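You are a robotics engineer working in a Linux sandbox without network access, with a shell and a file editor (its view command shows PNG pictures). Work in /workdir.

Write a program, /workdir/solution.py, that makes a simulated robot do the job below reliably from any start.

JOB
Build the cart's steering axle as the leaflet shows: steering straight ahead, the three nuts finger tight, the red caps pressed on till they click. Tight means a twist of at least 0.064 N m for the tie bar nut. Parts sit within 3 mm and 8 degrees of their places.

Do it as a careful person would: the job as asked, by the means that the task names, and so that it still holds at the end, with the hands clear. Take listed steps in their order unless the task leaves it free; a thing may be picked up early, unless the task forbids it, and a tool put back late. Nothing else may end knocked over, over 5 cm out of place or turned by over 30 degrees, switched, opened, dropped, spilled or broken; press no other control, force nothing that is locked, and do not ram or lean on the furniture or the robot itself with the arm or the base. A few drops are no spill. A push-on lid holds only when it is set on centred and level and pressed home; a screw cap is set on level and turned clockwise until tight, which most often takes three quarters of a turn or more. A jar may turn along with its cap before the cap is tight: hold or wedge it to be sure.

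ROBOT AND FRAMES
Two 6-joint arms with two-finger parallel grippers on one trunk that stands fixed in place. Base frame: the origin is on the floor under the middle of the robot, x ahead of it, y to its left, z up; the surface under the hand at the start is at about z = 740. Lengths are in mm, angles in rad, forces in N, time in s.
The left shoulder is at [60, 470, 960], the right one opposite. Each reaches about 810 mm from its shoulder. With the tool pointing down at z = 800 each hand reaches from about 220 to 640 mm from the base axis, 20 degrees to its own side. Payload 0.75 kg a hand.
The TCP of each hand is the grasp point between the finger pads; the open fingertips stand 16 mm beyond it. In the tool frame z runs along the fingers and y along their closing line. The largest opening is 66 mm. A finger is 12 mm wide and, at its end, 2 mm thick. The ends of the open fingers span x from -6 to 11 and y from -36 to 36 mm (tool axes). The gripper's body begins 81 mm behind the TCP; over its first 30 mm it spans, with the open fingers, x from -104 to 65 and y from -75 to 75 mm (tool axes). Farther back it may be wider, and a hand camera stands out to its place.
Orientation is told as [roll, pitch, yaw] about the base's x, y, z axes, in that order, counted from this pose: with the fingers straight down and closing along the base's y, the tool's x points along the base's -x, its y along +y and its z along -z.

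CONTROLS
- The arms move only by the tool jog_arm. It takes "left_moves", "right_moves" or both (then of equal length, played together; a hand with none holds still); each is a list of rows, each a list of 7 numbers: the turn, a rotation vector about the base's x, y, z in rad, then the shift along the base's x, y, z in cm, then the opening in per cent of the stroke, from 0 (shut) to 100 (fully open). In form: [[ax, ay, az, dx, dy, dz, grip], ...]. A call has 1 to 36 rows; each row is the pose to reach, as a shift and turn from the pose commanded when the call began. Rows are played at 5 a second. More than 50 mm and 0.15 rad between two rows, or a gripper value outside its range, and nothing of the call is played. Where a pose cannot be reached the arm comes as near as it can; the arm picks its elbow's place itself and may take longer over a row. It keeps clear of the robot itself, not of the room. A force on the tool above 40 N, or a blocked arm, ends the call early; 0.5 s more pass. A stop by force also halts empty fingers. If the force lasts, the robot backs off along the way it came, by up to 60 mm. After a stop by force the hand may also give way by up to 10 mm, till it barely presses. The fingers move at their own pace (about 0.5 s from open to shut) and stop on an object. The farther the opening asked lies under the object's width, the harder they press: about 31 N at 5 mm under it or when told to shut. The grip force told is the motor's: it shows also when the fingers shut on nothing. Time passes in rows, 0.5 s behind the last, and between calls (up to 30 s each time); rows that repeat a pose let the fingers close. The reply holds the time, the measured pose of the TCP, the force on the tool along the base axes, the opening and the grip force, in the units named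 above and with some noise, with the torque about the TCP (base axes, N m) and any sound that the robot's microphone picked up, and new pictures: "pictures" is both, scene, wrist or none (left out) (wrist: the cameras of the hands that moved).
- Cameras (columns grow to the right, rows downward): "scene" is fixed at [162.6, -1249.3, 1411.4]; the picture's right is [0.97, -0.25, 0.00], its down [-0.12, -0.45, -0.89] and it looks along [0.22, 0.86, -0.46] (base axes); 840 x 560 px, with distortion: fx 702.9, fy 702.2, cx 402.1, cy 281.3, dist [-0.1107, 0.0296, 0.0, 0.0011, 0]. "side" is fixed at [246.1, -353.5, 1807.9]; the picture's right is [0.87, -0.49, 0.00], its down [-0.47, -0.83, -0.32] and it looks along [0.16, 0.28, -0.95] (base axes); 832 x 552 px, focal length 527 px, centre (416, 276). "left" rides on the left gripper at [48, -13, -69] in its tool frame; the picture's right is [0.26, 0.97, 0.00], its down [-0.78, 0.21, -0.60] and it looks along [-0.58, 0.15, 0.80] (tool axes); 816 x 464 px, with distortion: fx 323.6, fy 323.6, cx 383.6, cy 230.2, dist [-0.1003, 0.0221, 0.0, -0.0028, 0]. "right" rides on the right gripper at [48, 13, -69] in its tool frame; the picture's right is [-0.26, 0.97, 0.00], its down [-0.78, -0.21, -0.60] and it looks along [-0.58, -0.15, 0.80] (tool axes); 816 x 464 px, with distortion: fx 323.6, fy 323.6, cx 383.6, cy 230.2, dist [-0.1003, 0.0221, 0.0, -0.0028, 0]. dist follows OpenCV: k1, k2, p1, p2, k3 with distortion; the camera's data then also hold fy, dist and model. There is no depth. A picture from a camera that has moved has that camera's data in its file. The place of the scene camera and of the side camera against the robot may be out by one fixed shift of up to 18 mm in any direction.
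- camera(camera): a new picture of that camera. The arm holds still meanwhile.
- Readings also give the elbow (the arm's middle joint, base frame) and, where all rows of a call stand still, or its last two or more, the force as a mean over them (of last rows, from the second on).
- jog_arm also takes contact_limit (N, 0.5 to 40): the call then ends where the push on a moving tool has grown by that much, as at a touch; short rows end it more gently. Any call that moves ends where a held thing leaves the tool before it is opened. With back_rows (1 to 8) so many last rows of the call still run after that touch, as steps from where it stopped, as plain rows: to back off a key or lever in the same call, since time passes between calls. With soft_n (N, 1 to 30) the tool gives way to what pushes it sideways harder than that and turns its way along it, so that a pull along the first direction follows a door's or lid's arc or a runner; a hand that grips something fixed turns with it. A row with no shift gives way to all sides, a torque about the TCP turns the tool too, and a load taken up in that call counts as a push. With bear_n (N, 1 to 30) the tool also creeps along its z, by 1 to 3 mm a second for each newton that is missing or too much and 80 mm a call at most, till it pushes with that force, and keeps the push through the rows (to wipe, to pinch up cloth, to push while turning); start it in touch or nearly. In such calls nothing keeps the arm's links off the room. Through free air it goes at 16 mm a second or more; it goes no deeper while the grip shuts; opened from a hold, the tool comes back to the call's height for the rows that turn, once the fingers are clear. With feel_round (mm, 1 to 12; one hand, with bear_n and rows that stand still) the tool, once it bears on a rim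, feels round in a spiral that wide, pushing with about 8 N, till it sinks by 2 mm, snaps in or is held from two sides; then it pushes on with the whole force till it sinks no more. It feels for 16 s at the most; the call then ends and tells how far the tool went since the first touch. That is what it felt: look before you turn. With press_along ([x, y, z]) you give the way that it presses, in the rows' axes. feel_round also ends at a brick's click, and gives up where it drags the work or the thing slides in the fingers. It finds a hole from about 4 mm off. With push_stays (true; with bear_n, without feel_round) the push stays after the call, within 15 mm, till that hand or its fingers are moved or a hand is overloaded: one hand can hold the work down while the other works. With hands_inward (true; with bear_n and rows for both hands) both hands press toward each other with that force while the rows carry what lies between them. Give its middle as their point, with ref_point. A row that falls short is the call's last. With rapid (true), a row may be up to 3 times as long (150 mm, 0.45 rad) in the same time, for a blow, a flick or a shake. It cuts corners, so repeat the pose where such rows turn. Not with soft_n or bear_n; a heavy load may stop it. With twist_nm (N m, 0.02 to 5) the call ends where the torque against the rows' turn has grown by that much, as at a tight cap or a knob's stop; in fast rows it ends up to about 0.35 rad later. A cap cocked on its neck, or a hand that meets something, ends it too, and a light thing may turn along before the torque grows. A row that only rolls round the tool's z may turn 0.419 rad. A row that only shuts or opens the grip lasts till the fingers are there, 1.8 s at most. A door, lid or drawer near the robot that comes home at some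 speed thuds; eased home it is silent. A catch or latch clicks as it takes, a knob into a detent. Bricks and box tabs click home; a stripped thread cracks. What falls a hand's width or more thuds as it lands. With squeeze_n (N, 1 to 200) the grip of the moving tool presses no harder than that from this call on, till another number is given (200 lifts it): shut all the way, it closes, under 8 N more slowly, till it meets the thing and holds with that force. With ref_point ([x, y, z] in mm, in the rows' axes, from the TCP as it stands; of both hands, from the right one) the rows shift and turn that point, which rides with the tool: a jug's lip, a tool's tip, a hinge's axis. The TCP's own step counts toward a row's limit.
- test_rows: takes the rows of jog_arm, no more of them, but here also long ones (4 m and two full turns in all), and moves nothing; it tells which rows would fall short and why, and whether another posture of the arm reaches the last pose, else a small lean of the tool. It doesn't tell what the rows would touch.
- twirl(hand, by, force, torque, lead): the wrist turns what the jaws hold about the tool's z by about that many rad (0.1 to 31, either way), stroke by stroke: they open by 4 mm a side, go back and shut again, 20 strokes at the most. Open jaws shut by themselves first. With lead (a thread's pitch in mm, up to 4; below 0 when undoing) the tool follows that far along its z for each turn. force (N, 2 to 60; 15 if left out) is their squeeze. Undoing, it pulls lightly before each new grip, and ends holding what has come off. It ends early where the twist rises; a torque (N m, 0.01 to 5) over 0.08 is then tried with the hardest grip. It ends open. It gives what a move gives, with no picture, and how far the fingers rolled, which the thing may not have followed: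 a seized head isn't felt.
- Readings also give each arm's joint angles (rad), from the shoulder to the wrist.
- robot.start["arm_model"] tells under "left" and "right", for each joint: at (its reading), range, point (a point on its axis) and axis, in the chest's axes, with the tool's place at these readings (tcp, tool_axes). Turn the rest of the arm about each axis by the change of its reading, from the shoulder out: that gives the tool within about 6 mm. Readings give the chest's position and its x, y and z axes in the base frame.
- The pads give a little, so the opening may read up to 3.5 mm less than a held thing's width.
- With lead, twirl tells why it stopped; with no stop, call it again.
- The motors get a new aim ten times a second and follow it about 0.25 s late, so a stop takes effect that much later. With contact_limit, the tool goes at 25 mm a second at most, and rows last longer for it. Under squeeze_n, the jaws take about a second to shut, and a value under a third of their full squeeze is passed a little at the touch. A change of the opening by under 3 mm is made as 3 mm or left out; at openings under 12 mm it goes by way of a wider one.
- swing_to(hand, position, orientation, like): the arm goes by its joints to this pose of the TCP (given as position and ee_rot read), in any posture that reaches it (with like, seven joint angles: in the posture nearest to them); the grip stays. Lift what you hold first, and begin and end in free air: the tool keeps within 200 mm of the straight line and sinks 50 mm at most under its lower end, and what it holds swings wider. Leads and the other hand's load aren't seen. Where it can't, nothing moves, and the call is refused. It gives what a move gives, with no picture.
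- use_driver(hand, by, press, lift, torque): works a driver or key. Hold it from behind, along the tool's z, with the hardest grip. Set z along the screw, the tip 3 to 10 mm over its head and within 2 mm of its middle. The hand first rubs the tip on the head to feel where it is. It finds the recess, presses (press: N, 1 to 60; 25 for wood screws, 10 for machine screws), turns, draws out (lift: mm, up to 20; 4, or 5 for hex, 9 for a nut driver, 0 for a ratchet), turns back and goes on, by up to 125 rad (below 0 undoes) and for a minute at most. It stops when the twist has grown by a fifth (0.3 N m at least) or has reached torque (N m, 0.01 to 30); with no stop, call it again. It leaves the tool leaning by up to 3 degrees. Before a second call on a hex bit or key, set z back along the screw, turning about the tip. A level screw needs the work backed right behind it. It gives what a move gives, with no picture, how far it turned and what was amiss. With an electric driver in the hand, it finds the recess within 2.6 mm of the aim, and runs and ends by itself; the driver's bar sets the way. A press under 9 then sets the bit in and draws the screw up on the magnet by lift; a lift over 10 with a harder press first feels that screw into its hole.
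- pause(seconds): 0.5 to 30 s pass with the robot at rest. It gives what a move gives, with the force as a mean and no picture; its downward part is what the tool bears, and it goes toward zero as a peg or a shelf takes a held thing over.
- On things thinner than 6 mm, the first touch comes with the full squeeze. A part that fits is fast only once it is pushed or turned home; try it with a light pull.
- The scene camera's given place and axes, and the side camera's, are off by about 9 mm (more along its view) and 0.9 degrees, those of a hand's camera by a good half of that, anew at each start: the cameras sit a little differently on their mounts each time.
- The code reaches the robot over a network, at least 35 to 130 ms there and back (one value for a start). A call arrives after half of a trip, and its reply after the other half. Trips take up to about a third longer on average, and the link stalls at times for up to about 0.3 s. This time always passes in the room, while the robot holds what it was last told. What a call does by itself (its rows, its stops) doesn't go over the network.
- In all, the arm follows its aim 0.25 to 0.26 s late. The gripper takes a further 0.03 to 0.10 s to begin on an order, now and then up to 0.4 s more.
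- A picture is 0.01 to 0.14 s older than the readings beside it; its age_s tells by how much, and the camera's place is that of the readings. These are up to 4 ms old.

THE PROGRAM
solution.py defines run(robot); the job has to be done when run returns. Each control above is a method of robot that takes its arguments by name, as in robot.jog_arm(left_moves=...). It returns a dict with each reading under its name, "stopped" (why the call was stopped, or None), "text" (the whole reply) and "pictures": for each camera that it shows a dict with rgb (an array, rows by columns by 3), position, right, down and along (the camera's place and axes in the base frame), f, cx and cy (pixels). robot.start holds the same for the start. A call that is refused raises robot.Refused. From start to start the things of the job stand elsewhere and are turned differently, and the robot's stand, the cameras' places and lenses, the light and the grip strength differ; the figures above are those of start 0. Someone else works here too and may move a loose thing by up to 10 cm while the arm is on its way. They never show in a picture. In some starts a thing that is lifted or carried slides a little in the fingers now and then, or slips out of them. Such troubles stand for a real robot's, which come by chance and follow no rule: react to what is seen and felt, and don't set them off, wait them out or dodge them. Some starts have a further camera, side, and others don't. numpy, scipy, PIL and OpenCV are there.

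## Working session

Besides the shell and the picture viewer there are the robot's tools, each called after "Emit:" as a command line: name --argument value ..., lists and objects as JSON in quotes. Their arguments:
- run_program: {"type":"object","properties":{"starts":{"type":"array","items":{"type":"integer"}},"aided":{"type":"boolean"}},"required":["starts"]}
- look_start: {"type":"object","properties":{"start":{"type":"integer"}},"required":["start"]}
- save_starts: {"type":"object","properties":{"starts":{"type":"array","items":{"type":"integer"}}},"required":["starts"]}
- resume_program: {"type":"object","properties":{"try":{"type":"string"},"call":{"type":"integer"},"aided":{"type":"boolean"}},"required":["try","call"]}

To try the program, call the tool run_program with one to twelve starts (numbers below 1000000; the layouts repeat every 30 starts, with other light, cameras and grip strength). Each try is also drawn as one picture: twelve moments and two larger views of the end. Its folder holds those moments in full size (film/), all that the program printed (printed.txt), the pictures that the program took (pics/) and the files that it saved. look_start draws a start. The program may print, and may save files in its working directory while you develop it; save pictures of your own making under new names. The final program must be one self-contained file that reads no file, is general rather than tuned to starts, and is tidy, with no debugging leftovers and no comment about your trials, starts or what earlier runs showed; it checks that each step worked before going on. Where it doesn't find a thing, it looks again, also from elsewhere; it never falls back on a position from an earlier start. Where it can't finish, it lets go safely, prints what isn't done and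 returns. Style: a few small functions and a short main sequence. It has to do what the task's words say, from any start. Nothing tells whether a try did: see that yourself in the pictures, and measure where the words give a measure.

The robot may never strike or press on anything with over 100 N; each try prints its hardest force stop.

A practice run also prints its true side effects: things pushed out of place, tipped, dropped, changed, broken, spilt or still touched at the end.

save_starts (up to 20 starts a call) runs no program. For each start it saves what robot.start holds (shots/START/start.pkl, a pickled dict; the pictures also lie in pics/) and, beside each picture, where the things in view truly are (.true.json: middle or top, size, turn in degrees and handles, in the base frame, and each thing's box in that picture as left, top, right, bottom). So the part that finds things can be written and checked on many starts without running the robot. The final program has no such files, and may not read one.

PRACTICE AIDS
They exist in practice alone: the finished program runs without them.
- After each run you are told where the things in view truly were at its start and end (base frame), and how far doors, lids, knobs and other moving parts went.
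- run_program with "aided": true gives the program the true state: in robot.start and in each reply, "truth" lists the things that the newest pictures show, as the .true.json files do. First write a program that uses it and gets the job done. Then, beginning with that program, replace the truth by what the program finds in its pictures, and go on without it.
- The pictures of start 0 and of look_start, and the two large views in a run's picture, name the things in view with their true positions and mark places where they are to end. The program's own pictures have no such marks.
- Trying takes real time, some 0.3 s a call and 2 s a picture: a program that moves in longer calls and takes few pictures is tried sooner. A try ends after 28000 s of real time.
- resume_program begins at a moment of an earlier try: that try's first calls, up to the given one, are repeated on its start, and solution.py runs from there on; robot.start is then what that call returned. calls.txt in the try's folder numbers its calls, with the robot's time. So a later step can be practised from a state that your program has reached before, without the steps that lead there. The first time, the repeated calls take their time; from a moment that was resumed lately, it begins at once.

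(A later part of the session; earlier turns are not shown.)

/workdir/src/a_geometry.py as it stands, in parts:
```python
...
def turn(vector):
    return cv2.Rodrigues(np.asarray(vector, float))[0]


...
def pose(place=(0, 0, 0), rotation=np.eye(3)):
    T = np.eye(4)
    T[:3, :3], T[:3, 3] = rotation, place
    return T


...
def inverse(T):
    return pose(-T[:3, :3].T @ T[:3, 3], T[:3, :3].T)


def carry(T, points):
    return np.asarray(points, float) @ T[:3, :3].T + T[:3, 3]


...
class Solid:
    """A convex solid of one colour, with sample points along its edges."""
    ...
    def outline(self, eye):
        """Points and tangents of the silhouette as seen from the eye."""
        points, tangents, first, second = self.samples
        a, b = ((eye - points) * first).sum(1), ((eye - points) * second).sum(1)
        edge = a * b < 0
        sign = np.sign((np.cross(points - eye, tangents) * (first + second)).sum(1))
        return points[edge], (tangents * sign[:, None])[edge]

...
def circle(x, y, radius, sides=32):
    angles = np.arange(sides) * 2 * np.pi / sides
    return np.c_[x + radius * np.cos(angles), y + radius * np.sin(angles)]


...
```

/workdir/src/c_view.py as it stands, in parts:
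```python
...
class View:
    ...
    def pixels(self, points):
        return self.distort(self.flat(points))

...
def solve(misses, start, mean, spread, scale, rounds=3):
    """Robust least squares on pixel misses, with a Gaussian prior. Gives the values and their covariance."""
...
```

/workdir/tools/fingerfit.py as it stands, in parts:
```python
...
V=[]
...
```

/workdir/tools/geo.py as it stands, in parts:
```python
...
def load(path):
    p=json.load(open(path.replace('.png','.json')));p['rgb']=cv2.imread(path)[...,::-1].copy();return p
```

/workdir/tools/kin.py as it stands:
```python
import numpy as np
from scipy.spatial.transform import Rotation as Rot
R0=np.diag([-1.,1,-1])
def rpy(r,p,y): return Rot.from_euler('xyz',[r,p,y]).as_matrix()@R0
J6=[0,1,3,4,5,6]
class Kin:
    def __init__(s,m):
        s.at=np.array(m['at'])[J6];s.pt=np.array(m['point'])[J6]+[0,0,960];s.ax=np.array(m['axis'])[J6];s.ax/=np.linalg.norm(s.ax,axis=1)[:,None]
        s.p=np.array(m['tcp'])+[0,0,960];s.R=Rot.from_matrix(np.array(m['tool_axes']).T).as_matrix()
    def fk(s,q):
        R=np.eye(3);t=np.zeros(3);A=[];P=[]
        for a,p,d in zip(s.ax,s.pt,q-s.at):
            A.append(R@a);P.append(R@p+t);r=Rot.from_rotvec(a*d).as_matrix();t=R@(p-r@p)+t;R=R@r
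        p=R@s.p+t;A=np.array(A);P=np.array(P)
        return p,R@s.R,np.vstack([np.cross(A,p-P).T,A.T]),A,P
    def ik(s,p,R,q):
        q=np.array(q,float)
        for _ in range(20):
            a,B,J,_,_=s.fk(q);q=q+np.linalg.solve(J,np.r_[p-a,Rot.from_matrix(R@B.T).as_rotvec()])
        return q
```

```bash
cd /workdir; sed -i "s/^for k,v in d\['model'\]\['left'\].items().*/print({k:v for k,v in d['model']['left'].items() if k not in('at','range','point','axis')})/" /tmp/fr.py; python3 /tmp/fr.py
```

```text
{'slides': [False, False, False, False, False, False, False], 'tcp': [321.2, 147.2, 101.8], 'tool_axes': [[-1.0, 0.0016, 0.0077], [0.0017, 0.9999, 0.0122], [-0.0077, 0.0122, -0.9999]]}
006_start0 l 92 step  -7.8(0.9)  -1.9(0.9) |  -4.4(7.4)  13.1(6.0) |   6.3(5.9)  17.9(7.4) |  20.4(0.4)  19.3(1.0) |  -2.7(1.9)   6.0(2.7) | -15.4(1.9) -11.5(2.0)
006_start0 l 92 big   -2.2(3.9)  -4.8(6.0) | -10.5(7.7)  15.3(11.7) |   1.2(13.4)  18.8(14.7) |   0.0(0.0)   0.0(0.0) |  -1.0(17.3)  18.2(20.2) | -11.2(11.6)  -5.6(10.1)
006_start0 r 92 step  -9.3(1.0)  -4.2(1.3) |  -9.9(4.9)  14.6(10.6) |   1.2(3.1)  16.3(2.9) |  21.3(2.2)  19.9(1.2) |  -4.2(2.1)   4.0(2.3) | -16.1(1.4) -12.0(1.8)
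006_start0 r 92 big   -0.4(5.4)  -8.0(3.3) |  -6.2(9.5)  15.5(8.1) |  -8.2(8.1)   7.3(14.2) |  24.0(9.7)   1.5(6.2) |   3.3(14.2)  15.3(11.9) |  -8.1(16.8)  -7.7(13.6)
007_start13 l 92 step -10.3(0.8)  -5.5(0.6) |  -9.6(9.3)  10.0(6.5) |   3.5(5.5)  15.4(6.8) |  26.4(1.0)  24.7(0.4) |   1.8(2.0)   9.4(2.8) | -20.6(2.5) -16.6(1.2)
007_start13 l 92 big   -3.8(3.6)  -7.5(4.4) | -10.9(9.3)  14.7(11.5) | -11.4(12.6)  16.9(17.9) |   0.0(0.0)   0.0(0.0) |   2.7(22.0)  28.7(19.6) |  -9.5(11.9) -10.4(9.6)
[ -5.3 -16.5  20.7  24.6   1.5 -15.7] [-0.2  1.1  1.6  3.  -2.5 -4.6]
[ -4.8 -17.   23.6  24.4   0.1 -15.1] [-2.4  4.5 -5.9  0.5  2.4 -2.5]
[ -6.  -16.2  23.3  24.6  -0.3 -16.3] [-3.9  5.9 -9.1  0.8  3.3 -4.2]
[ -5.7 -14.2  18.4  24.4   2.6 -15.7] [ -2.5   7.2 -13.8   0.4   6.7  -2.5]
[ -8.4  -8.5   8.6  25.    6.8 -18.7] [ 0.   0.5 -0.9 -0.   0.4  0. ]
[-11.2  -3.6   1.6  25.5  10.9 -21.7] [ 0.  -0.2  1.8 -0.1  0.4  0. ]
[-10.9   1.2  -1.8  25.5  11.5 -21.5] [ 3.1 -0.2  5.4 -0.7 -3.2  3.3]
[-11.8   6.2   3.6  25.5   9.9 -22.4] [ 2.   0.1 14.1 -0.6 -5.2  2.1]
[-10.3  11.2   4.1  26.3   9.4 -21.5] [ 4.3  0.1  9.   0.2 -4.2  4. ]
[-10.6  15.9   0.3  26.5  10.4 -21.9] [ 2.6 -0.2  4.7 -0.5 -2.6  2.7]
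[-11.3  18.2   1.7  26.9   9.7 -23.9] [ 2.2 -2.6  9.8 -0.2 -4.2  1.2]
[ -9.5  19.1  -0.5  26.7  10.9 -22. ] [ 4.7 -3.9  6.  -0.9 -2.3  5. ]
[ -6.6  12.8   9.9  26.1   4.8 -19. ] [-0.  -1.5  2.1  0.1 -2.6 -0.1]
[ -4.    7.8  17.5  25.1   2.1 -14. ] [-0.3 -0.1 -0.8 -0.3  0.9  1.9]
[ -5.    3.4  14.1  26.4   3.1 -15.5] [ -3.9   0.5 -11.9   1.9   4.5  -4.6]
[ -6.1  -2.3  17.5  26.9   0.5 -17.7] [-3.9 -0.7 -5.1  1.1  1.  -5.3]
[ -5.2   3.4   6.2  24.3   6.  -15.5] [-1.9  0.8 -2.8 -1.9  2.  -0.9]
[ -6.4   8.2  -2.   24.5   9.6 -16.9] [-4.1 -0.2  0.3  0.9 -0.  -4.5]
[ -5.7  13.1  -3.   24.1  12.7 -15.9] [-2.1  0.1  7.4  0.2 -0.4 -2.2]
[ -4.3  17.7   3.   23.6   9.1 -14.6] [-1.6 -0.2 14.3  0.2 -7.  -1.9]
[ -7.2  12.4  12.1  24.3   5.3 -17.8] [-0.  -0.5  0.8  0.  -0.4 -0. ]
[-10.3   6.1  18.6  25.1   1.2 -21.2] [-0.2 -1.5 -1.9  0.2 -0.6 -0.2]
[ -9.2   1.5  20.1  25.3  -0.8 -21.2] [ 3.9  0.3 -6.9 -0.4  1.5  3.2]
[-11.3  -3.2  16.7  27.7   2.3 -22.2] [  0.8   0.2 -12.    1.7   6.8   2.1]
[-10.7  -8.1  22.9  27.9  -1.1 -22.6] [ 3.5  0.1 -2.4 -0.5  0.2  2.7]
[ -9.2 -13.   22.3  27.7  -0.7 -21. ] [ 4.3  0.1 -9.4 -0.9  4.1  4.7]
[ -9.4 -12.6  19.6  27.5  -0.4 -20. ] [  2.6   5.4 -11.5  -0.8   4.    4.1]
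[ -9.9 -12.7  18.3  27.5   0.8 -20.4] [  2.3   5.1 -10.2  -0.6   5.1   2.6]
[ -7.1  -7.6   9.4  26.9   4.6 -17.4] [ 0.  0. -0.  0.  0.  0.]
[ -4.3  -2.4   0.7  26.3   8.1 -14.3] [ 0.   0.1  0.2  0.  -0.3 -0. ]
[ -5.    1.7   0.6  26.6   9.2 -16.1] [-3.4 -0.9  8.6  0.9 -2.5 -4.9]
[ -5.1   8.7  -4.7  26.6  13.6 -17.3] [-3.   2.1  3.3  0.7  0.7 -4.3]
[ -6.3   9.3   2.2  26.8   7.2 -18.6] [-1.1 -1.5  3.5  0.2 -1.  -1.2]
[ -6.8  10.9   6.4  27.    1.4 -19.2] [-0.6 -0.5  0.8  0.1 -0.3 -0.6]
007_start13 r 92 step  -9.0(0.9)  -2.6(1.1) |  -9.4(2.5)  15.2(8.2) |   6.5(2.9)  20.8(4.5) |  16.5(1.4)  15.3(1.2) |  -7.1(2.0)   0.8(3.1) | -18.7(1.2) -14.2(2.3)
007_start13 r 92 big   -4.9(4.9)  -6.2(3.2) |  -7.2(9.4)  11.7(9.0) |   1.4(6.3)  15.3(15.2) |  24.8(6.5)   2.6(5.4) |  -0.2(14.4)   4.2(10.1) |  -9.3(14.8)  -8.6(10.6)
007_start22 l 92 step -10.5(1.0)  -3.9(1.3) |  -2.4(10.1)  12.6(7.4) |  -6.7(4.5)   4.6(3.2) |  27.1(0.7)  25.9(1.4) |  12.7(3.0)  16.7(2.5) | -22.4(2.5) -16.4(1.8)
007_start22 l 92 big   -4.1(4.1)  -4.8(4.8) |  -5.3(8.9)  17.7(13.5) | -14.3(15.8)  -7.6(18.1) |   0.0(0.0)   0.0(0.0) |  11.6(22.7)  33.2(24.4) | -12.3(14.5)  -5.7(6.8)
007_start22 r 92 step  -8.0(0.7)  -0.8(0.5) |  -2.5(2.5)  21.6(8.1) |   1.5(5.5)  11.2(3.9) |  14.7(2.2)  13.3(1.2) |  -3.6(2.2)   1.9(2.3) | -13.8(1.0) -10.0(1.8)
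007_start22 r 92 big   -0.1(6.2)  -3.9(3.1) |  -4.2(7.9)  17.5(10.3) |  -7.2(11.0)   9.6(11.4) |  20.3(4.3)  -3.2(7.9) |   1.5(11.6)   9.0(11.4) |  -3.3(15.3) -10.6(8.5)
007_start34 l 92 step  -7.5(0.7)  -3.3(0.9) |  -4.6(8.7)   9.0(8.9) |   4.4(3.2)  16.4(4.3) |  21.5(0.8)  19.4(0.9) |   1.7(2.0)   7.4(2.2) | -13.4(2.7) -10.9(2.7)
007_start34 l 92 big   -2.6(4.8)  -6.5(5.6) |  -7.5(9.6)  17.5(11.1) |  -3.4(11.6)  12.2(16.4) |   0.0(0.0)   2.7(0.0) |   4.8(19.8)  19.7(18.5) |  -7.5(12.2)  -6.9(9.1)
007_start34 r 92 step -10.5(0.7)  -3.9(1.4) |   0.3(7.2)  18.0(7.5) |   1.0(3.5)  12.3(5.0) |  20.0(1.6)  20.1(0.4) |  -2.3(1.7)   4.4(2.8) | -18.4(1.2) -12.1(2.1)
007_start34 r 92 big   -3.7(7.3)  -7.7(1.7) |  -1.7(9.2)  18.6(8.2) |  -6.5(8.6)   4.8(13.1) |  26.1(5.2)   5.9(4.2) |   5.8(12.9)   8.9(13.7) | -12.5(19.4) -11.8(10.3)
007_start47 l 92 step  -9.9(1.6)  -2.3(0.9) |  -4.2(5.5)  16.1(5.3) |  -3.0(5.2)  10.4(6.6) |  24.3(1.0)  22.3(0.7) |   3.8(4.0)   9.8(2.7) | -19.2(2.6) -14.6(1.6)
007_start47 l 92 big   -3.7(4.3)  -3.2(4.3) |  -8.2(10.9)  18.9(13.0) | -16.9(12.1)   2.2(18.0) |   0.0(0.0)   0.0(0.0) |  13.7(20.6)  30.9(21.0) |  -7.4(14.5)  -9.1(9.1)
007_start47 r 92 step  -6.3(1.3)  -1.5(1.5) |  -2.2(5.3)  11.5(9.1) |   9.2(2.6)  19.7(5.1) |  14.5(1.7)  14.2(0.5) | -10.0(2.0)  -4.7(2.2) | -15.8(2.0) -10.0(2.1)
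007_start47 r 92 big   -1.6(4.3)  -8.2(4.1) |  -7.2(8.5)  11.5(7.9) |   1.0(8.5)  17.6(13.1) |  25.5(10.0)   0.6(6.3) |  -1.9(12.0)   0.0(11.1) |  -5.9(17.1)  -9.0(9.7)
```

```bash
cd /workdir; cat > /tmp/fr2.py <<'E'
import sys; sys.path.insert(0,'/workdir/tools')
import pickle,numpy as np
from kin import *
np.set_printoptions(precision=1,suppress=True,linewidth=220)
for run,h in [('007_start13','right')]:
    d=pickle.load(open(f'/workdir/runs/{run}/log.pkl','rb'))
    K=Kin(d['model'][h]);L=[e for e in d['log'] if e['hand']==h];Q=[];C=[];G=[]
    for e in L:
        q0=np.array(e[h+'_joint angles'])[J6];q=K.ik(np.array(e[h+'_position']),rpy(*e[h+'_ee_rot']),q0);Q.append(q);C.append(K.ik(e['cp'],e['cR'],q0))
    Q=np.array(Q);C=np.array(C)
    for i in range(1,40):
        e=L[i];p=L[i-1]
        # direction in the last row
        dd=e['cp']-p['cp'];w=Rot.from_matrix(e['cR']@p['cR'].T).as_rotvec();n=int(max(1,np.ceil(np.linalg.norm(dd)/40),np.ceil(np.linalg.norm(w)/.14)))
        c2=K.ik(e['cp']-dd/n,Rot.from_rotvec(-w/n).as_matrix()@e['cR'],C[i])
        print(' '.join(f'{a:5.2f}' for a in Q[i]),'| last',' '.join(f'{a:5.0f}' for a in (C[i]-c2)*1e3),'| lag',' '.join(f'{a:5.1f}' for a in (Q[i]-C[i])*1e3))
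E
python3 /tmp/fr2.py
```

```text
 0.70 -0.14  2.15 -0.04  0.84  0.32 | last    80    43     5   -24  -103    13 | lag  -9.2 -12.5   7.2  13.0  -5.9 -13.1
 0.66  0.12  1.89 -0.07  0.80  0.96 | last    -6    52   -61    -9    -1   133 | lag  -0.9 -11.9  17.1   5.3  -0.7  -8.4
 0.75  0.58  1.04  0.02  1.66 -0.47 | last    17    50   -90   -19    77  -106 | lag  -9.7  -0.1   2.5  18.5  12.8  -4.5
 0.56  0.46  1.39  0.02  1.46 -0.23 | last   -51   -26    69     1   -41    60 | lag -11.4  22.4  -3.6  13.0  11.6 -15.3
 0.60 -0.04  2.20  0.00  0.66 -0.16 | last    15  -103   180   -20  -195    36 | lag -12.4   0.1   2.3  30.6  14.6 -33.3
 0.69  0.23  1.64  0.01  1.23 -0.20 | last    26   106  -210     9   199   -22 | lag -10.0  -9.1  14.8  15.5   0.8 -10.3
 0.64  0.55  1.29  0.01  1.45 -1.00 | last    -5    53   -61   -11    38  -127 | lag  -3.7   4.6  -5.6  15.8  23.0  -1.1
 0.60  0.61  1.01  0.02  1.65  0.56 | last    -4     8   -31     1    20   130 | lag   4.2 -11.9  26.6   3.1 -18.5  -2.6
 0.64  0.35  1.73 -0.03  0.77  0.94 | last    20   -41   152   -41  -216   126 | lag  -4.1  11.7   5.9   7.5   2.6 -12.8
 1.01  0.29  1.76 -0.07  0.74  1.03 | last    74     3   -19    -9     3    18 | lag  -4.9  10.2  16.2   4.1  -6.2  -7.0
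 0.77  0.40  1.61  0.02  1.12  0.02 | last   -28    29   -31   -26    59  -136 | lag  -5.3 -10.7  17.8  15.9  -2.6 -10.4
 0.66 -0.04  1.91 -0.00  1.14  0.10 | last   -32  -110    55    -3    23    18 | lag -10.0   2.3   4.1  14.0   2.3 -21.4
 0.74  0.31  1.67 -0.00  1.10  0.84 | last    11    76   -64     8     3   137 | lag  -5.3 -18.1  26.9   2.0  -3.9  -9.9
 0.60  0.49  1.17  0.02  1.45 -0.90 | last   -10    18   -48    -0    30  -142 | lag  -4.4   7.6  -6.9  16.6  22.9  -7.1
 0.65  0.12  2.04  0.03  0.74 -0.41 | last    25   -69   181   -22  -168   152 | lag -14.5   9.8  -7.5  33.7  24.2 -41.3
 0.88  0.17  2.01 -0.05  0.59  0.51 | last    46    19   -16   -31   -25   196 | lag  -7.5 -15.7  16.5  18.5   2.9 -25.6
 0.58  0.12  2.06  0.10  0.58 -1.20 | last   -33    -4     4    23    -4  -181 | lag -10.1  14.2 -10.6  31.3  33.4 -36.9
 0.59  0.07  2.07  0.09  0.59 -0.89 | last     4   -18     1    -8     7   110 | lag -15.3  13.9  -6.0  41.8  18.9 -50.1
 0.96  0.16  1.73 -0.02  1.04  0.42 | last    38    26   -61    21    60   148 | lag  -5.6 -10.8  14.5   8.1  -2.6  -8.6
 0.74  0.24  1.67  0.01  1.22 -0.11 | last   -67    34   -27    -8    57  -161 | lag  -5.6 -10.0  11.7  15.2   4.5  -9.1
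 0.67  0.65  1.05  0.02  1.42 -1.11 | last    -9    66  -109     2    40  -142 | lag  -4.1   7.3  -8.2  17.0  25.3  -8.2
 0.45  0.24  1.70  0.02  1.16 -0.56 | last   -44   -58    80    -0   -25    86 | lag  -6.9  19.7  -7.7  17.5  20.9 -20.7
 0.96  0.64  0.87 -0.00  1.60  0.91 | last    54   118  -228     4   113   190 | lag   1.7 -26.5  54.0   1.7 -28.4  -4.6
 0.61  0.45  1.52  0.03  0.97 -1.08 | last   -39    -1    28    28   -42  -190 | lag  -5.4  26.9 -11.8  15.3  28.4 -11.0
 0.81  0.61  1.20 -0.02  1.12  1.28 | last    10    15   -27     1    12   143 | lag  -1.2  -7.2  22.3  -4.4  -9.0  -1.3
 0.70  0.07  2.16 -0.01  0.59  0.01 | last   -23   -54    87    18   -48  -163 | lag -10.3   1.4   5.1  32.0   9.3 -31.7
 0.69  0.35  1.33  0.02  1.53 -0.14 | last     0   106  -245    -0   240   -33 | lag  -6.9  -6.8  14.1  12.5  -3.6  -4.7
 0.59  0.36  1.55  0.00  1.13  0.69 | last   -12     8    26   -10   -55   125 | lag   0.1  -7.8   1.4  10.2   4.2  -6.7
 0.66  0.13  1.73  0.02  1.08 -0.42 | last     6   -27    15     9    -1  -129 | lag -12.7  20.4  -9.8  20.4  16.0 -20.3
 1.00  0.18  1.73 -0.10  0.86  1.21 | last    40    16   -13   -33   -17   195 | lag   0.5  -7.0  17.2  -2.8  -3.8   0.5
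 0.65  0.59  1.02  0.02  1.78 -0.26 | last   -17    62  -101   -42   101  -136 | lag  -3.5  -7.9  15.8  18.3  -1.2   1.9
 0.91  0.39  1.51 -0.05  0.93  0.81 | last    53   -10    48   -69  -110   198 | lag   0.7  17.6   4.3   1.9   3.0  -1.7
 0.62  0.44  1.47  0.02  1.43 -0.44 | last   -22    16    -7   -37    52  -129 | lag  -7.0  -8.2  11.7  17.3   2.7  -6.5
 0.86 -0.00  2.13 -0.03  0.67  0.23 | last    78   -73   112   -84  -144   214 | lag -13.8   5.1   1.2  27.7   4.2 -34.4
 0.78  0.53  1.25  0.02  1.17 -0.03 | last   -15   155  -272     4   157   -52 | lag  -3.2  -7.0   8.9  14.3   3.4 -11.7
 0.78  0.55  1.30  0.02  1.09 -0.03 | last    -0    28    56     0   -84    -0 | lag  -3.5  -9.9   2.3  13.9   6.9 -12.9
 0.78  0.56  1.30  0.02  1.09 -0.03 | last    -3     5    -9     1     4    -3 | lag  -1.9 -10.7  11.9  13.7   2.2 -12.2
 0.78  0.56  1.30  0.02  1.09 -0.04 | last    -3     5    -9     1     4    -3 | lag  -2.4 -10.2  19.5  13.6  -0.9 -12.7
 0.77  0.57  1.29  0.02  1.09 -0.04 | last    -3     5    -9     1     4    -3 | lag  -2.1 -11.1  22.0  13.6  -4.5 -12.3
```

```bash
cd /workdir; cat > /tmp/fr3.py <<'E'
import sys; sys.path.insert(0,'/workdir/tools')
import pickle,numpy as np
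from kin import *
np.set_printoptions(precision=1,suppress=True,linewidth=220)
for run in ['006_start0','007_start13','007_start22','007_start47']:
  d=pickle.load(open(f'/workdir/runs/{run}/log.pkl','rb'))
  for h in('left','right'):
    K=Kin(d['model'][h]);L=[e for e in d['log'] if e['hand']==h];A=[];B=[];S=np.zeros(6);Qp=None
    for i,e in enumerate(L):
        q0=np.array(e[h+'_joint angles'])[J6];q=K.ik(np.array(e[h+'_position']),rpy(*e[h+'_ee_rot']),q0);c=K.ik(e['cp'],e['cR'],q0)
        if i and e['tag'] in('view','step'):
            p=L[i-1];dd=e['cp']-p['cp'];w=Rot.from_matrix(e['cR']@p['cR'].T).as_rotvec();n=int(max(1,np.ceil(np.linalg.norm(dd)/40),np.ceil(np.linalg.norm(w)/.14)))
            last=(c-K.ik(e['cp']-dd/n,Rot.from_rotvec(-w/n).as_matrix()@e['cR'],c))*1e3
            _,R,J,Ax,P=K.fk(c);Ji=np.linalg.inv(J);E=np.c_[Ji[:,:3]*1e3,Ji[:,3:]@R]
            tip=e['cp']-R[:,2]*100
            for j in range(6):
                s=np.sign(last[j]) if e['tag']=='view' and abs(last[j])>25 else np.sign(q[j]-Qp[j]) if e['tag']=='step' and abs(q[j]-Qp[j])>.003 else 0
                if s==0: continue
                g=np.cross(tip-P[j],[0,0,-1])@Ax[j]/100
                A.append(np.r_[E[j],-s*np.eye(6)[j]*(e['tag']=='view'),-s*np.eye(6)[j]*(e['tag']=='step'),g*np.eye(6)[j][1:5],j]);B.append((q-c)[j]*1e3)
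        Qp=q
    A=np.array(A);B=np.array(B);jj=A[:,-1];A=A[:,:-1];x=np.linalg.solve(A.T@A+np.eye(A.shape[1])*.01,A.T@B);r=B-A@x
    print(run,h[0],'perr',x[:3],'Rerr',x[3:6],'start',np.round(Rot.from_matrix(K.R@R0).as_rotvec()*1e3),'half big',x[6:12],'step',x[12:18],'grav',x[18:],'res',np.array([r[jj==j].std() if (jj==j).any() else 0 for j in range(6)]))
E
python3 /tmp/fr3.py
```

```text
006_start0 l perr [-0.8  0.7  6.4] Rerr [ 14.1 -10.2  -0.7] start [12.  8. -2.] half big [ 1.5 13.4  7.3  2.9  2.2  2.9] step [ 2.3 14.4  9.4  0.   4.   2.3] grav [ 3.9  1.9 -0.2 12.9] res [2.8 2.7 4.5 2.7 3.7 4. ]
006_start0 r perr [1.1 0.3 8.7] Rerr [-14.5 -16.2   0.9] start [-12.   9.   2.] half big [ 0.7 13.1  9.1  6.4  6.2  3.6] step [ 2.7 17.3  8.2  0.   3.7  2.4] grav [ 4.1  3.  25.1  3.6] res [2.5 3.7 5.5 3.4 3.9 3.8]
007_start13 l perr [-0.4  0.5  8.8] Rerr [ 17.4 -10.9   0.4] start [13.  9. -5.] half big [-0.1 14.4  7.3  3.   3.8  2.4] step [ 2.2 16.8  9.   0.   4.4  2.3] grav [ 3.9  2.2 -2.7  5.1] res [1.1 2.5 4.  1.3 2.5 2.2]
007_start13 r perr [-0.8 -1.7  5.8] Rerr [-14.4  -9.4   0.9] start [-11.   9.   3.] half big [ 1.1 11.6  6.9  2.2  3.8  3.5] step [ 2.8 15.2  8.2  0.   3.8  1.8] grav [  4.3   0.5 -10.6   6.4] res [2.  3.7 4.5 2.5 4.5 3.3]
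007_start22 l perr [-0.7 -0.2 11.5] Rerr [ 18.7 -10.7   0.9] start [14.  9. -6.] half big [ 2.  14.1  4.5  5.9  2.4  5.7] step [ 2.2 16.   6.5  0.   2.8  2.6] grav [5.1 0.7 3.1 5.4] res [2.2 3.  4.4 3.8 3.8 4.1]
007_start22 r perr [-0.8  0.1  6.5] Rerr [-14.8 -11.3   1.5] start [-9.  9.  2.] half big [ 1.6 13.2  7.6  0.3  4.1  0.4] step [ 3.2 15.4  5.7  0.   2.5  2.1] grav [  5.1   0.3 -14.7   3.1] res [4.3 4.9 5.1 3.  2.8 4.8]
007_start47 l perr [-0.3 -1.  10.2] Rerr [ 17.7 -14.    0.9] start [13.  9. -3.] half big [ 1.1 14.4  4.8  5.6  3.   4.1] step [ 2.8 15.9  9.5  0.   3.6  1.8] grav [ 4.9  1.9 15.9  1.9] res [2.4 4.1 5.7 3.8 3.3 4.3]
007_start47 r perr [-0.8 -0.5  6.6] Rerr [-11.7 -14.8  -1.3] start [-11.  11.   3.] half big [ 0.6 12.3  7.4  2.9  1.6  4.7] step [ 2.1 13.9  6.1  0.   2.4  2.6] grav [ 4.7  1.2 13.7  6. ] res [2.9 4.1 4.8 3.7 3.7 4. ]
```

```bash
cd /workdir; cat > /tmp/fr4.py <<'E'
import sys; sys.path.insert(0,'/workdir/tools')
import pickle,numpy as np
from kin import *
np.set_printoptions(precision=2,suppress=True,linewidth=220)
for run in ['006_start0','007_start13','007_start47']:
  d=pickle.load(open(f'/workdir/runs/{run}/log.pkl','rb'))
  for h in('left','right'):
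    K=Kin(d['model'][h]);L=[e for e in d['log'] if e['hand']==h];T=[];G=[];F=[]
    for i,e in enumerate(L):
        if e['tag']!='step': continue
        q0=np.array(e[h+'_joint angles'])[J6];q=K.ik(np.array(e[h+'_position']),rpy(*e[h+'_ee_rot']),q0);c=K.ik(e['cp'],e['cR'],q0)
        J=K.fk(q)[2].copy();J[:3]/=1e3;T.append(J.T@np.r_[e[h+'_force'],e[h+'_torque']]);G.append(q-c);F.append(np.r_[e[h+'_force'],e[h+'_torque']])
    T=np.array(T);G=np.array(G)
    print(run,h[0],'K',np.array([np.polyfit(G[:,j],T[:,j],1)[0] for j in range(6)]),'corr',np.array([np.corrcoef(G[:,j],T[:,j])[0,1] for j in range(6)]),'meanT',T.mean(0),'sdT',T.std(0),'sdF',np.std(F,0))
print(L[5].keys())
print(np.array([np.diff(np.array([e[h+'_joint angles'] for e in L if e['tag']=='step'])[:20,j])*1e3 for j in J6]))
E
python3 /tmp/fr4.py
```

```text
006_start0 l K [ 17.16  -1.49  90.79  -6.38 -82.57   1.09] corr [ 0.15 -0.03  0.87 -0.08 -0.7   0.12] meanT [-0.01  0.12 -0.17 -0.01 -0.17 -0.  ] sdT [0.28 0.44 0.88 0.09 0.53 0.02] sdF [2.1  2.2  0.78 0.06 0.06 0.02]
006_start0 r K [ -8.93   7.39 106.62   5.08 -72.1   -0.62] corr [-0.08  0.17  0.89  0.09 -0.56 -0.07] meanT [ 0.04  0.09 -0.04  0.02 -0.06  0.  ] sdT [0.26 0.44 0.9  0.09 0.56 0.02] sdF [2.21 2.26 0.81 0.06 0.06 0.02]
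007_start13 l K [   5.39  -11.27  119.24    0.3  -107.62   -1.12] corr [ 0.05 -0.2   0.93  0.   -0.82 -0.13] meanT [-0.02  0.19 -0.04 -0.01 -0.11 -0.  ] sdT [0.23 0.55 1.04 0.08 0.59 0.02] sdF [2.42 2.31 0.92 0.07 0.07 0.02]
007_start13 r K [ -1.75   3.5  104.76  -4.87 -85.29   0.75] corr [-0.02  0.07  0.88 -0.06 -0.71  0.12] meanT [-0.02  0.15  0.07 -0.   -0.    0.  ] sdT [0.31 0.52 0.89 0.1  0.53 0.02] sdF [2.25 2.07 0.97 0.06 0.07 0.02]
007_start47 l K [ 11.18  -6.28  92.66  16.76 -74.62  -2.48] corr [ 0.13 -0.12  0.85  0.28 -0.65 -0.42] meanT [-0.02  0.14 -0.07 -0.01 -0.11 -0.  ] sdT [0.27 0.5  0.9  0.1  0.52 0.02] sdF [2.08 2.18 0.87 0.06 0.07 0.01]
007_start47 r K [ 55.09  -0.52 123.21 -18.01 -77.55  -0.01] corr [ 0.51 -0.01  0.8  -0.28 -0.44 -0.  ] meanT [-0.01  0.11 -0.02 -0.   -0.05 -0.  ] sdT [0.27 0.51 0.99 0.09 0.6  0.02] sdF [2.35 2.29 0.86 0.05 0.05 0.02]
dict_keys(['stopped', 'time_s', 'left_position', 'left_ee_rot', 'left_force', 'left_mean force', 'left_torque', 'left_opening', 'left_gripper_force', 'left_joint angles', 'left_elbow', 'right_position', 'right_ee_rot', 'right_force', 'right_mean force', 'right_torque', 'right_opening', 'right_gripper_force', 'right_joint angles', 'right_elbow', "right joints allow a turn about the tool's z of", 'chest position', 'chest axes', 'hand', 'cp', 'cR', 'tag', 'bad', 'g', 'cam', 'img'])
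[[ -2.  -2.  -3.   0.   0.   3.   5.   0.   6.   1.   6.   0.  -2.  -2.  -5.   0.   2.   5.   2.]
 [  5.   4.   3.   2.   0.   0.   0.   0.  -2.  -5.  -4.   0.   0.   0.   0.   0.   0.   6.   5.]
 [  0.  -7.  -9.   0.   5.  14.   7.   3.  14.   7.   9.   0.  -3.  -9. -11.  -8.  -7.  -5. -11.]
 [  0.   0.   2.   0.   0.   0.   0.   0.   0.   0.  -2.   0.   0.   0.   0.   0.   0.   0.   0.]
 [  0.   7.   3.   0.  -3.  -6.  -3.  -4.  -7.  -1.  -4.   0.   2.   3.   4.   5.   2.   2.   5.]
 [ -6.  -1.  -4.   0.   0.   4.   5.   0.   5.   2.   5.   0.   0.  -2.  -5.   0.   2.   3.   4.]]
```

```bash
cd /workdir
cat > /tmp/fm.py <<'E'
import sys; sys.argv=['x']
src=open('/workdir/tools/fingerfit.py').read().split('P=dict')[0]; exec(src)
print(pickle.load(open('/workdir/v/finger.pkl','rb')))
roll=[14,77,13,15]
for v in V: v.camera=pose(rotation=turn(Z*roll[v.ci]/1e3))@v.camera
print([(v.ci,round(v.op)) for v in V])
def rect(x0,x1,y0,y1,z): return [(x,y,z) for x in(x0,x1) for y in(y0,y1)]
def model(s):
    def H(c,pts): return Solid(c,np.array(pts)*[1,s,1],1.)
    c=circle(10,-42,20,16)
    return [H('black',rect(-.7,8.5,-.3,3.2,15.5)+rect(-16,16,4.2,22.5,-25)),H('hand',[(x,y,z) for x,z in c for y in(0,28)]),H('hand',rect(-17,17,0,24,-24)+rect(-22,22,0,34,-81))]
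ims=[]
for v in[V[i] for i in(4,6,8,13,15,17,23,35)]:
    im=(255*(v.rgb[...,::-1]/255.)**.45).astype('uint8').copy()
    for s in(-1,1):
        for k,so in enumerate(model(s)):
            T=pose([0,s*v.op/2,0]);p=so.outline(carry(inverse(T),v.eye))[0]
            for a in v.pixels(carry(T,p)): cv2.circle(im,tuple(a.round().astype(int)),1,[(0,255,0),(0,0,255),(255,128,0)][k],-1)
    ims.append(im[::-1,::-1])
cv2.imwrite('/workdir/v/a.png',np.vstack([np.hstack(ims[i:i+2]) for i in range(0,8,2)]))
E
python3 /tmp/fm.py
```

```text
{'tx0': np.float64(-0.744239971571522), 'tx1': np.float64(8.447530272673696), 'tz': np.float64(15.54076242265371), 'ty': np.float64(3.150018867758919), 'i0': np.float64(-0.340139119691364), 'i1': np.float64(4.205058882439544), 'bx0': np.float64(-16.322531362079445), 'bx1': np.float64(16.01633193049131), 'by': np.float64(22.522838346086697), 'bx2': np.float64(16.337276870569696), 'cx': np.float64(0.10047734026466788), 'cz': np.float64(-37.0351716224033), 'cr': np.float64(18.76915787338766), 'cy': np.float64(23.864822935404817), 'rx0': np.float64(-27.627401319701534), 'rx1': np.float64(20.9671594664703), 'ry': np.float64(29.17136942377327)}
[(0, 66), (0, 66), (0, 66), (0, 66), (0, 46), (0, 30), (0, 17), (0, 6), (0, 66), (1, 66), (1, 66), (1, 66), (1, 66), (1, 46), (1, 30), (1, 17), (1, 6), (1, 66), (2, 66), (2, 66), (2, 66), (2, 66), (2, 46), (2, 30), (2, 17), (2, 6), (2, 66), (3, 66), (3, 66), (3, 66), (3, 66), (3, 46), (3, 30), (3, 17), (3, 6), (3, 66)]
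```

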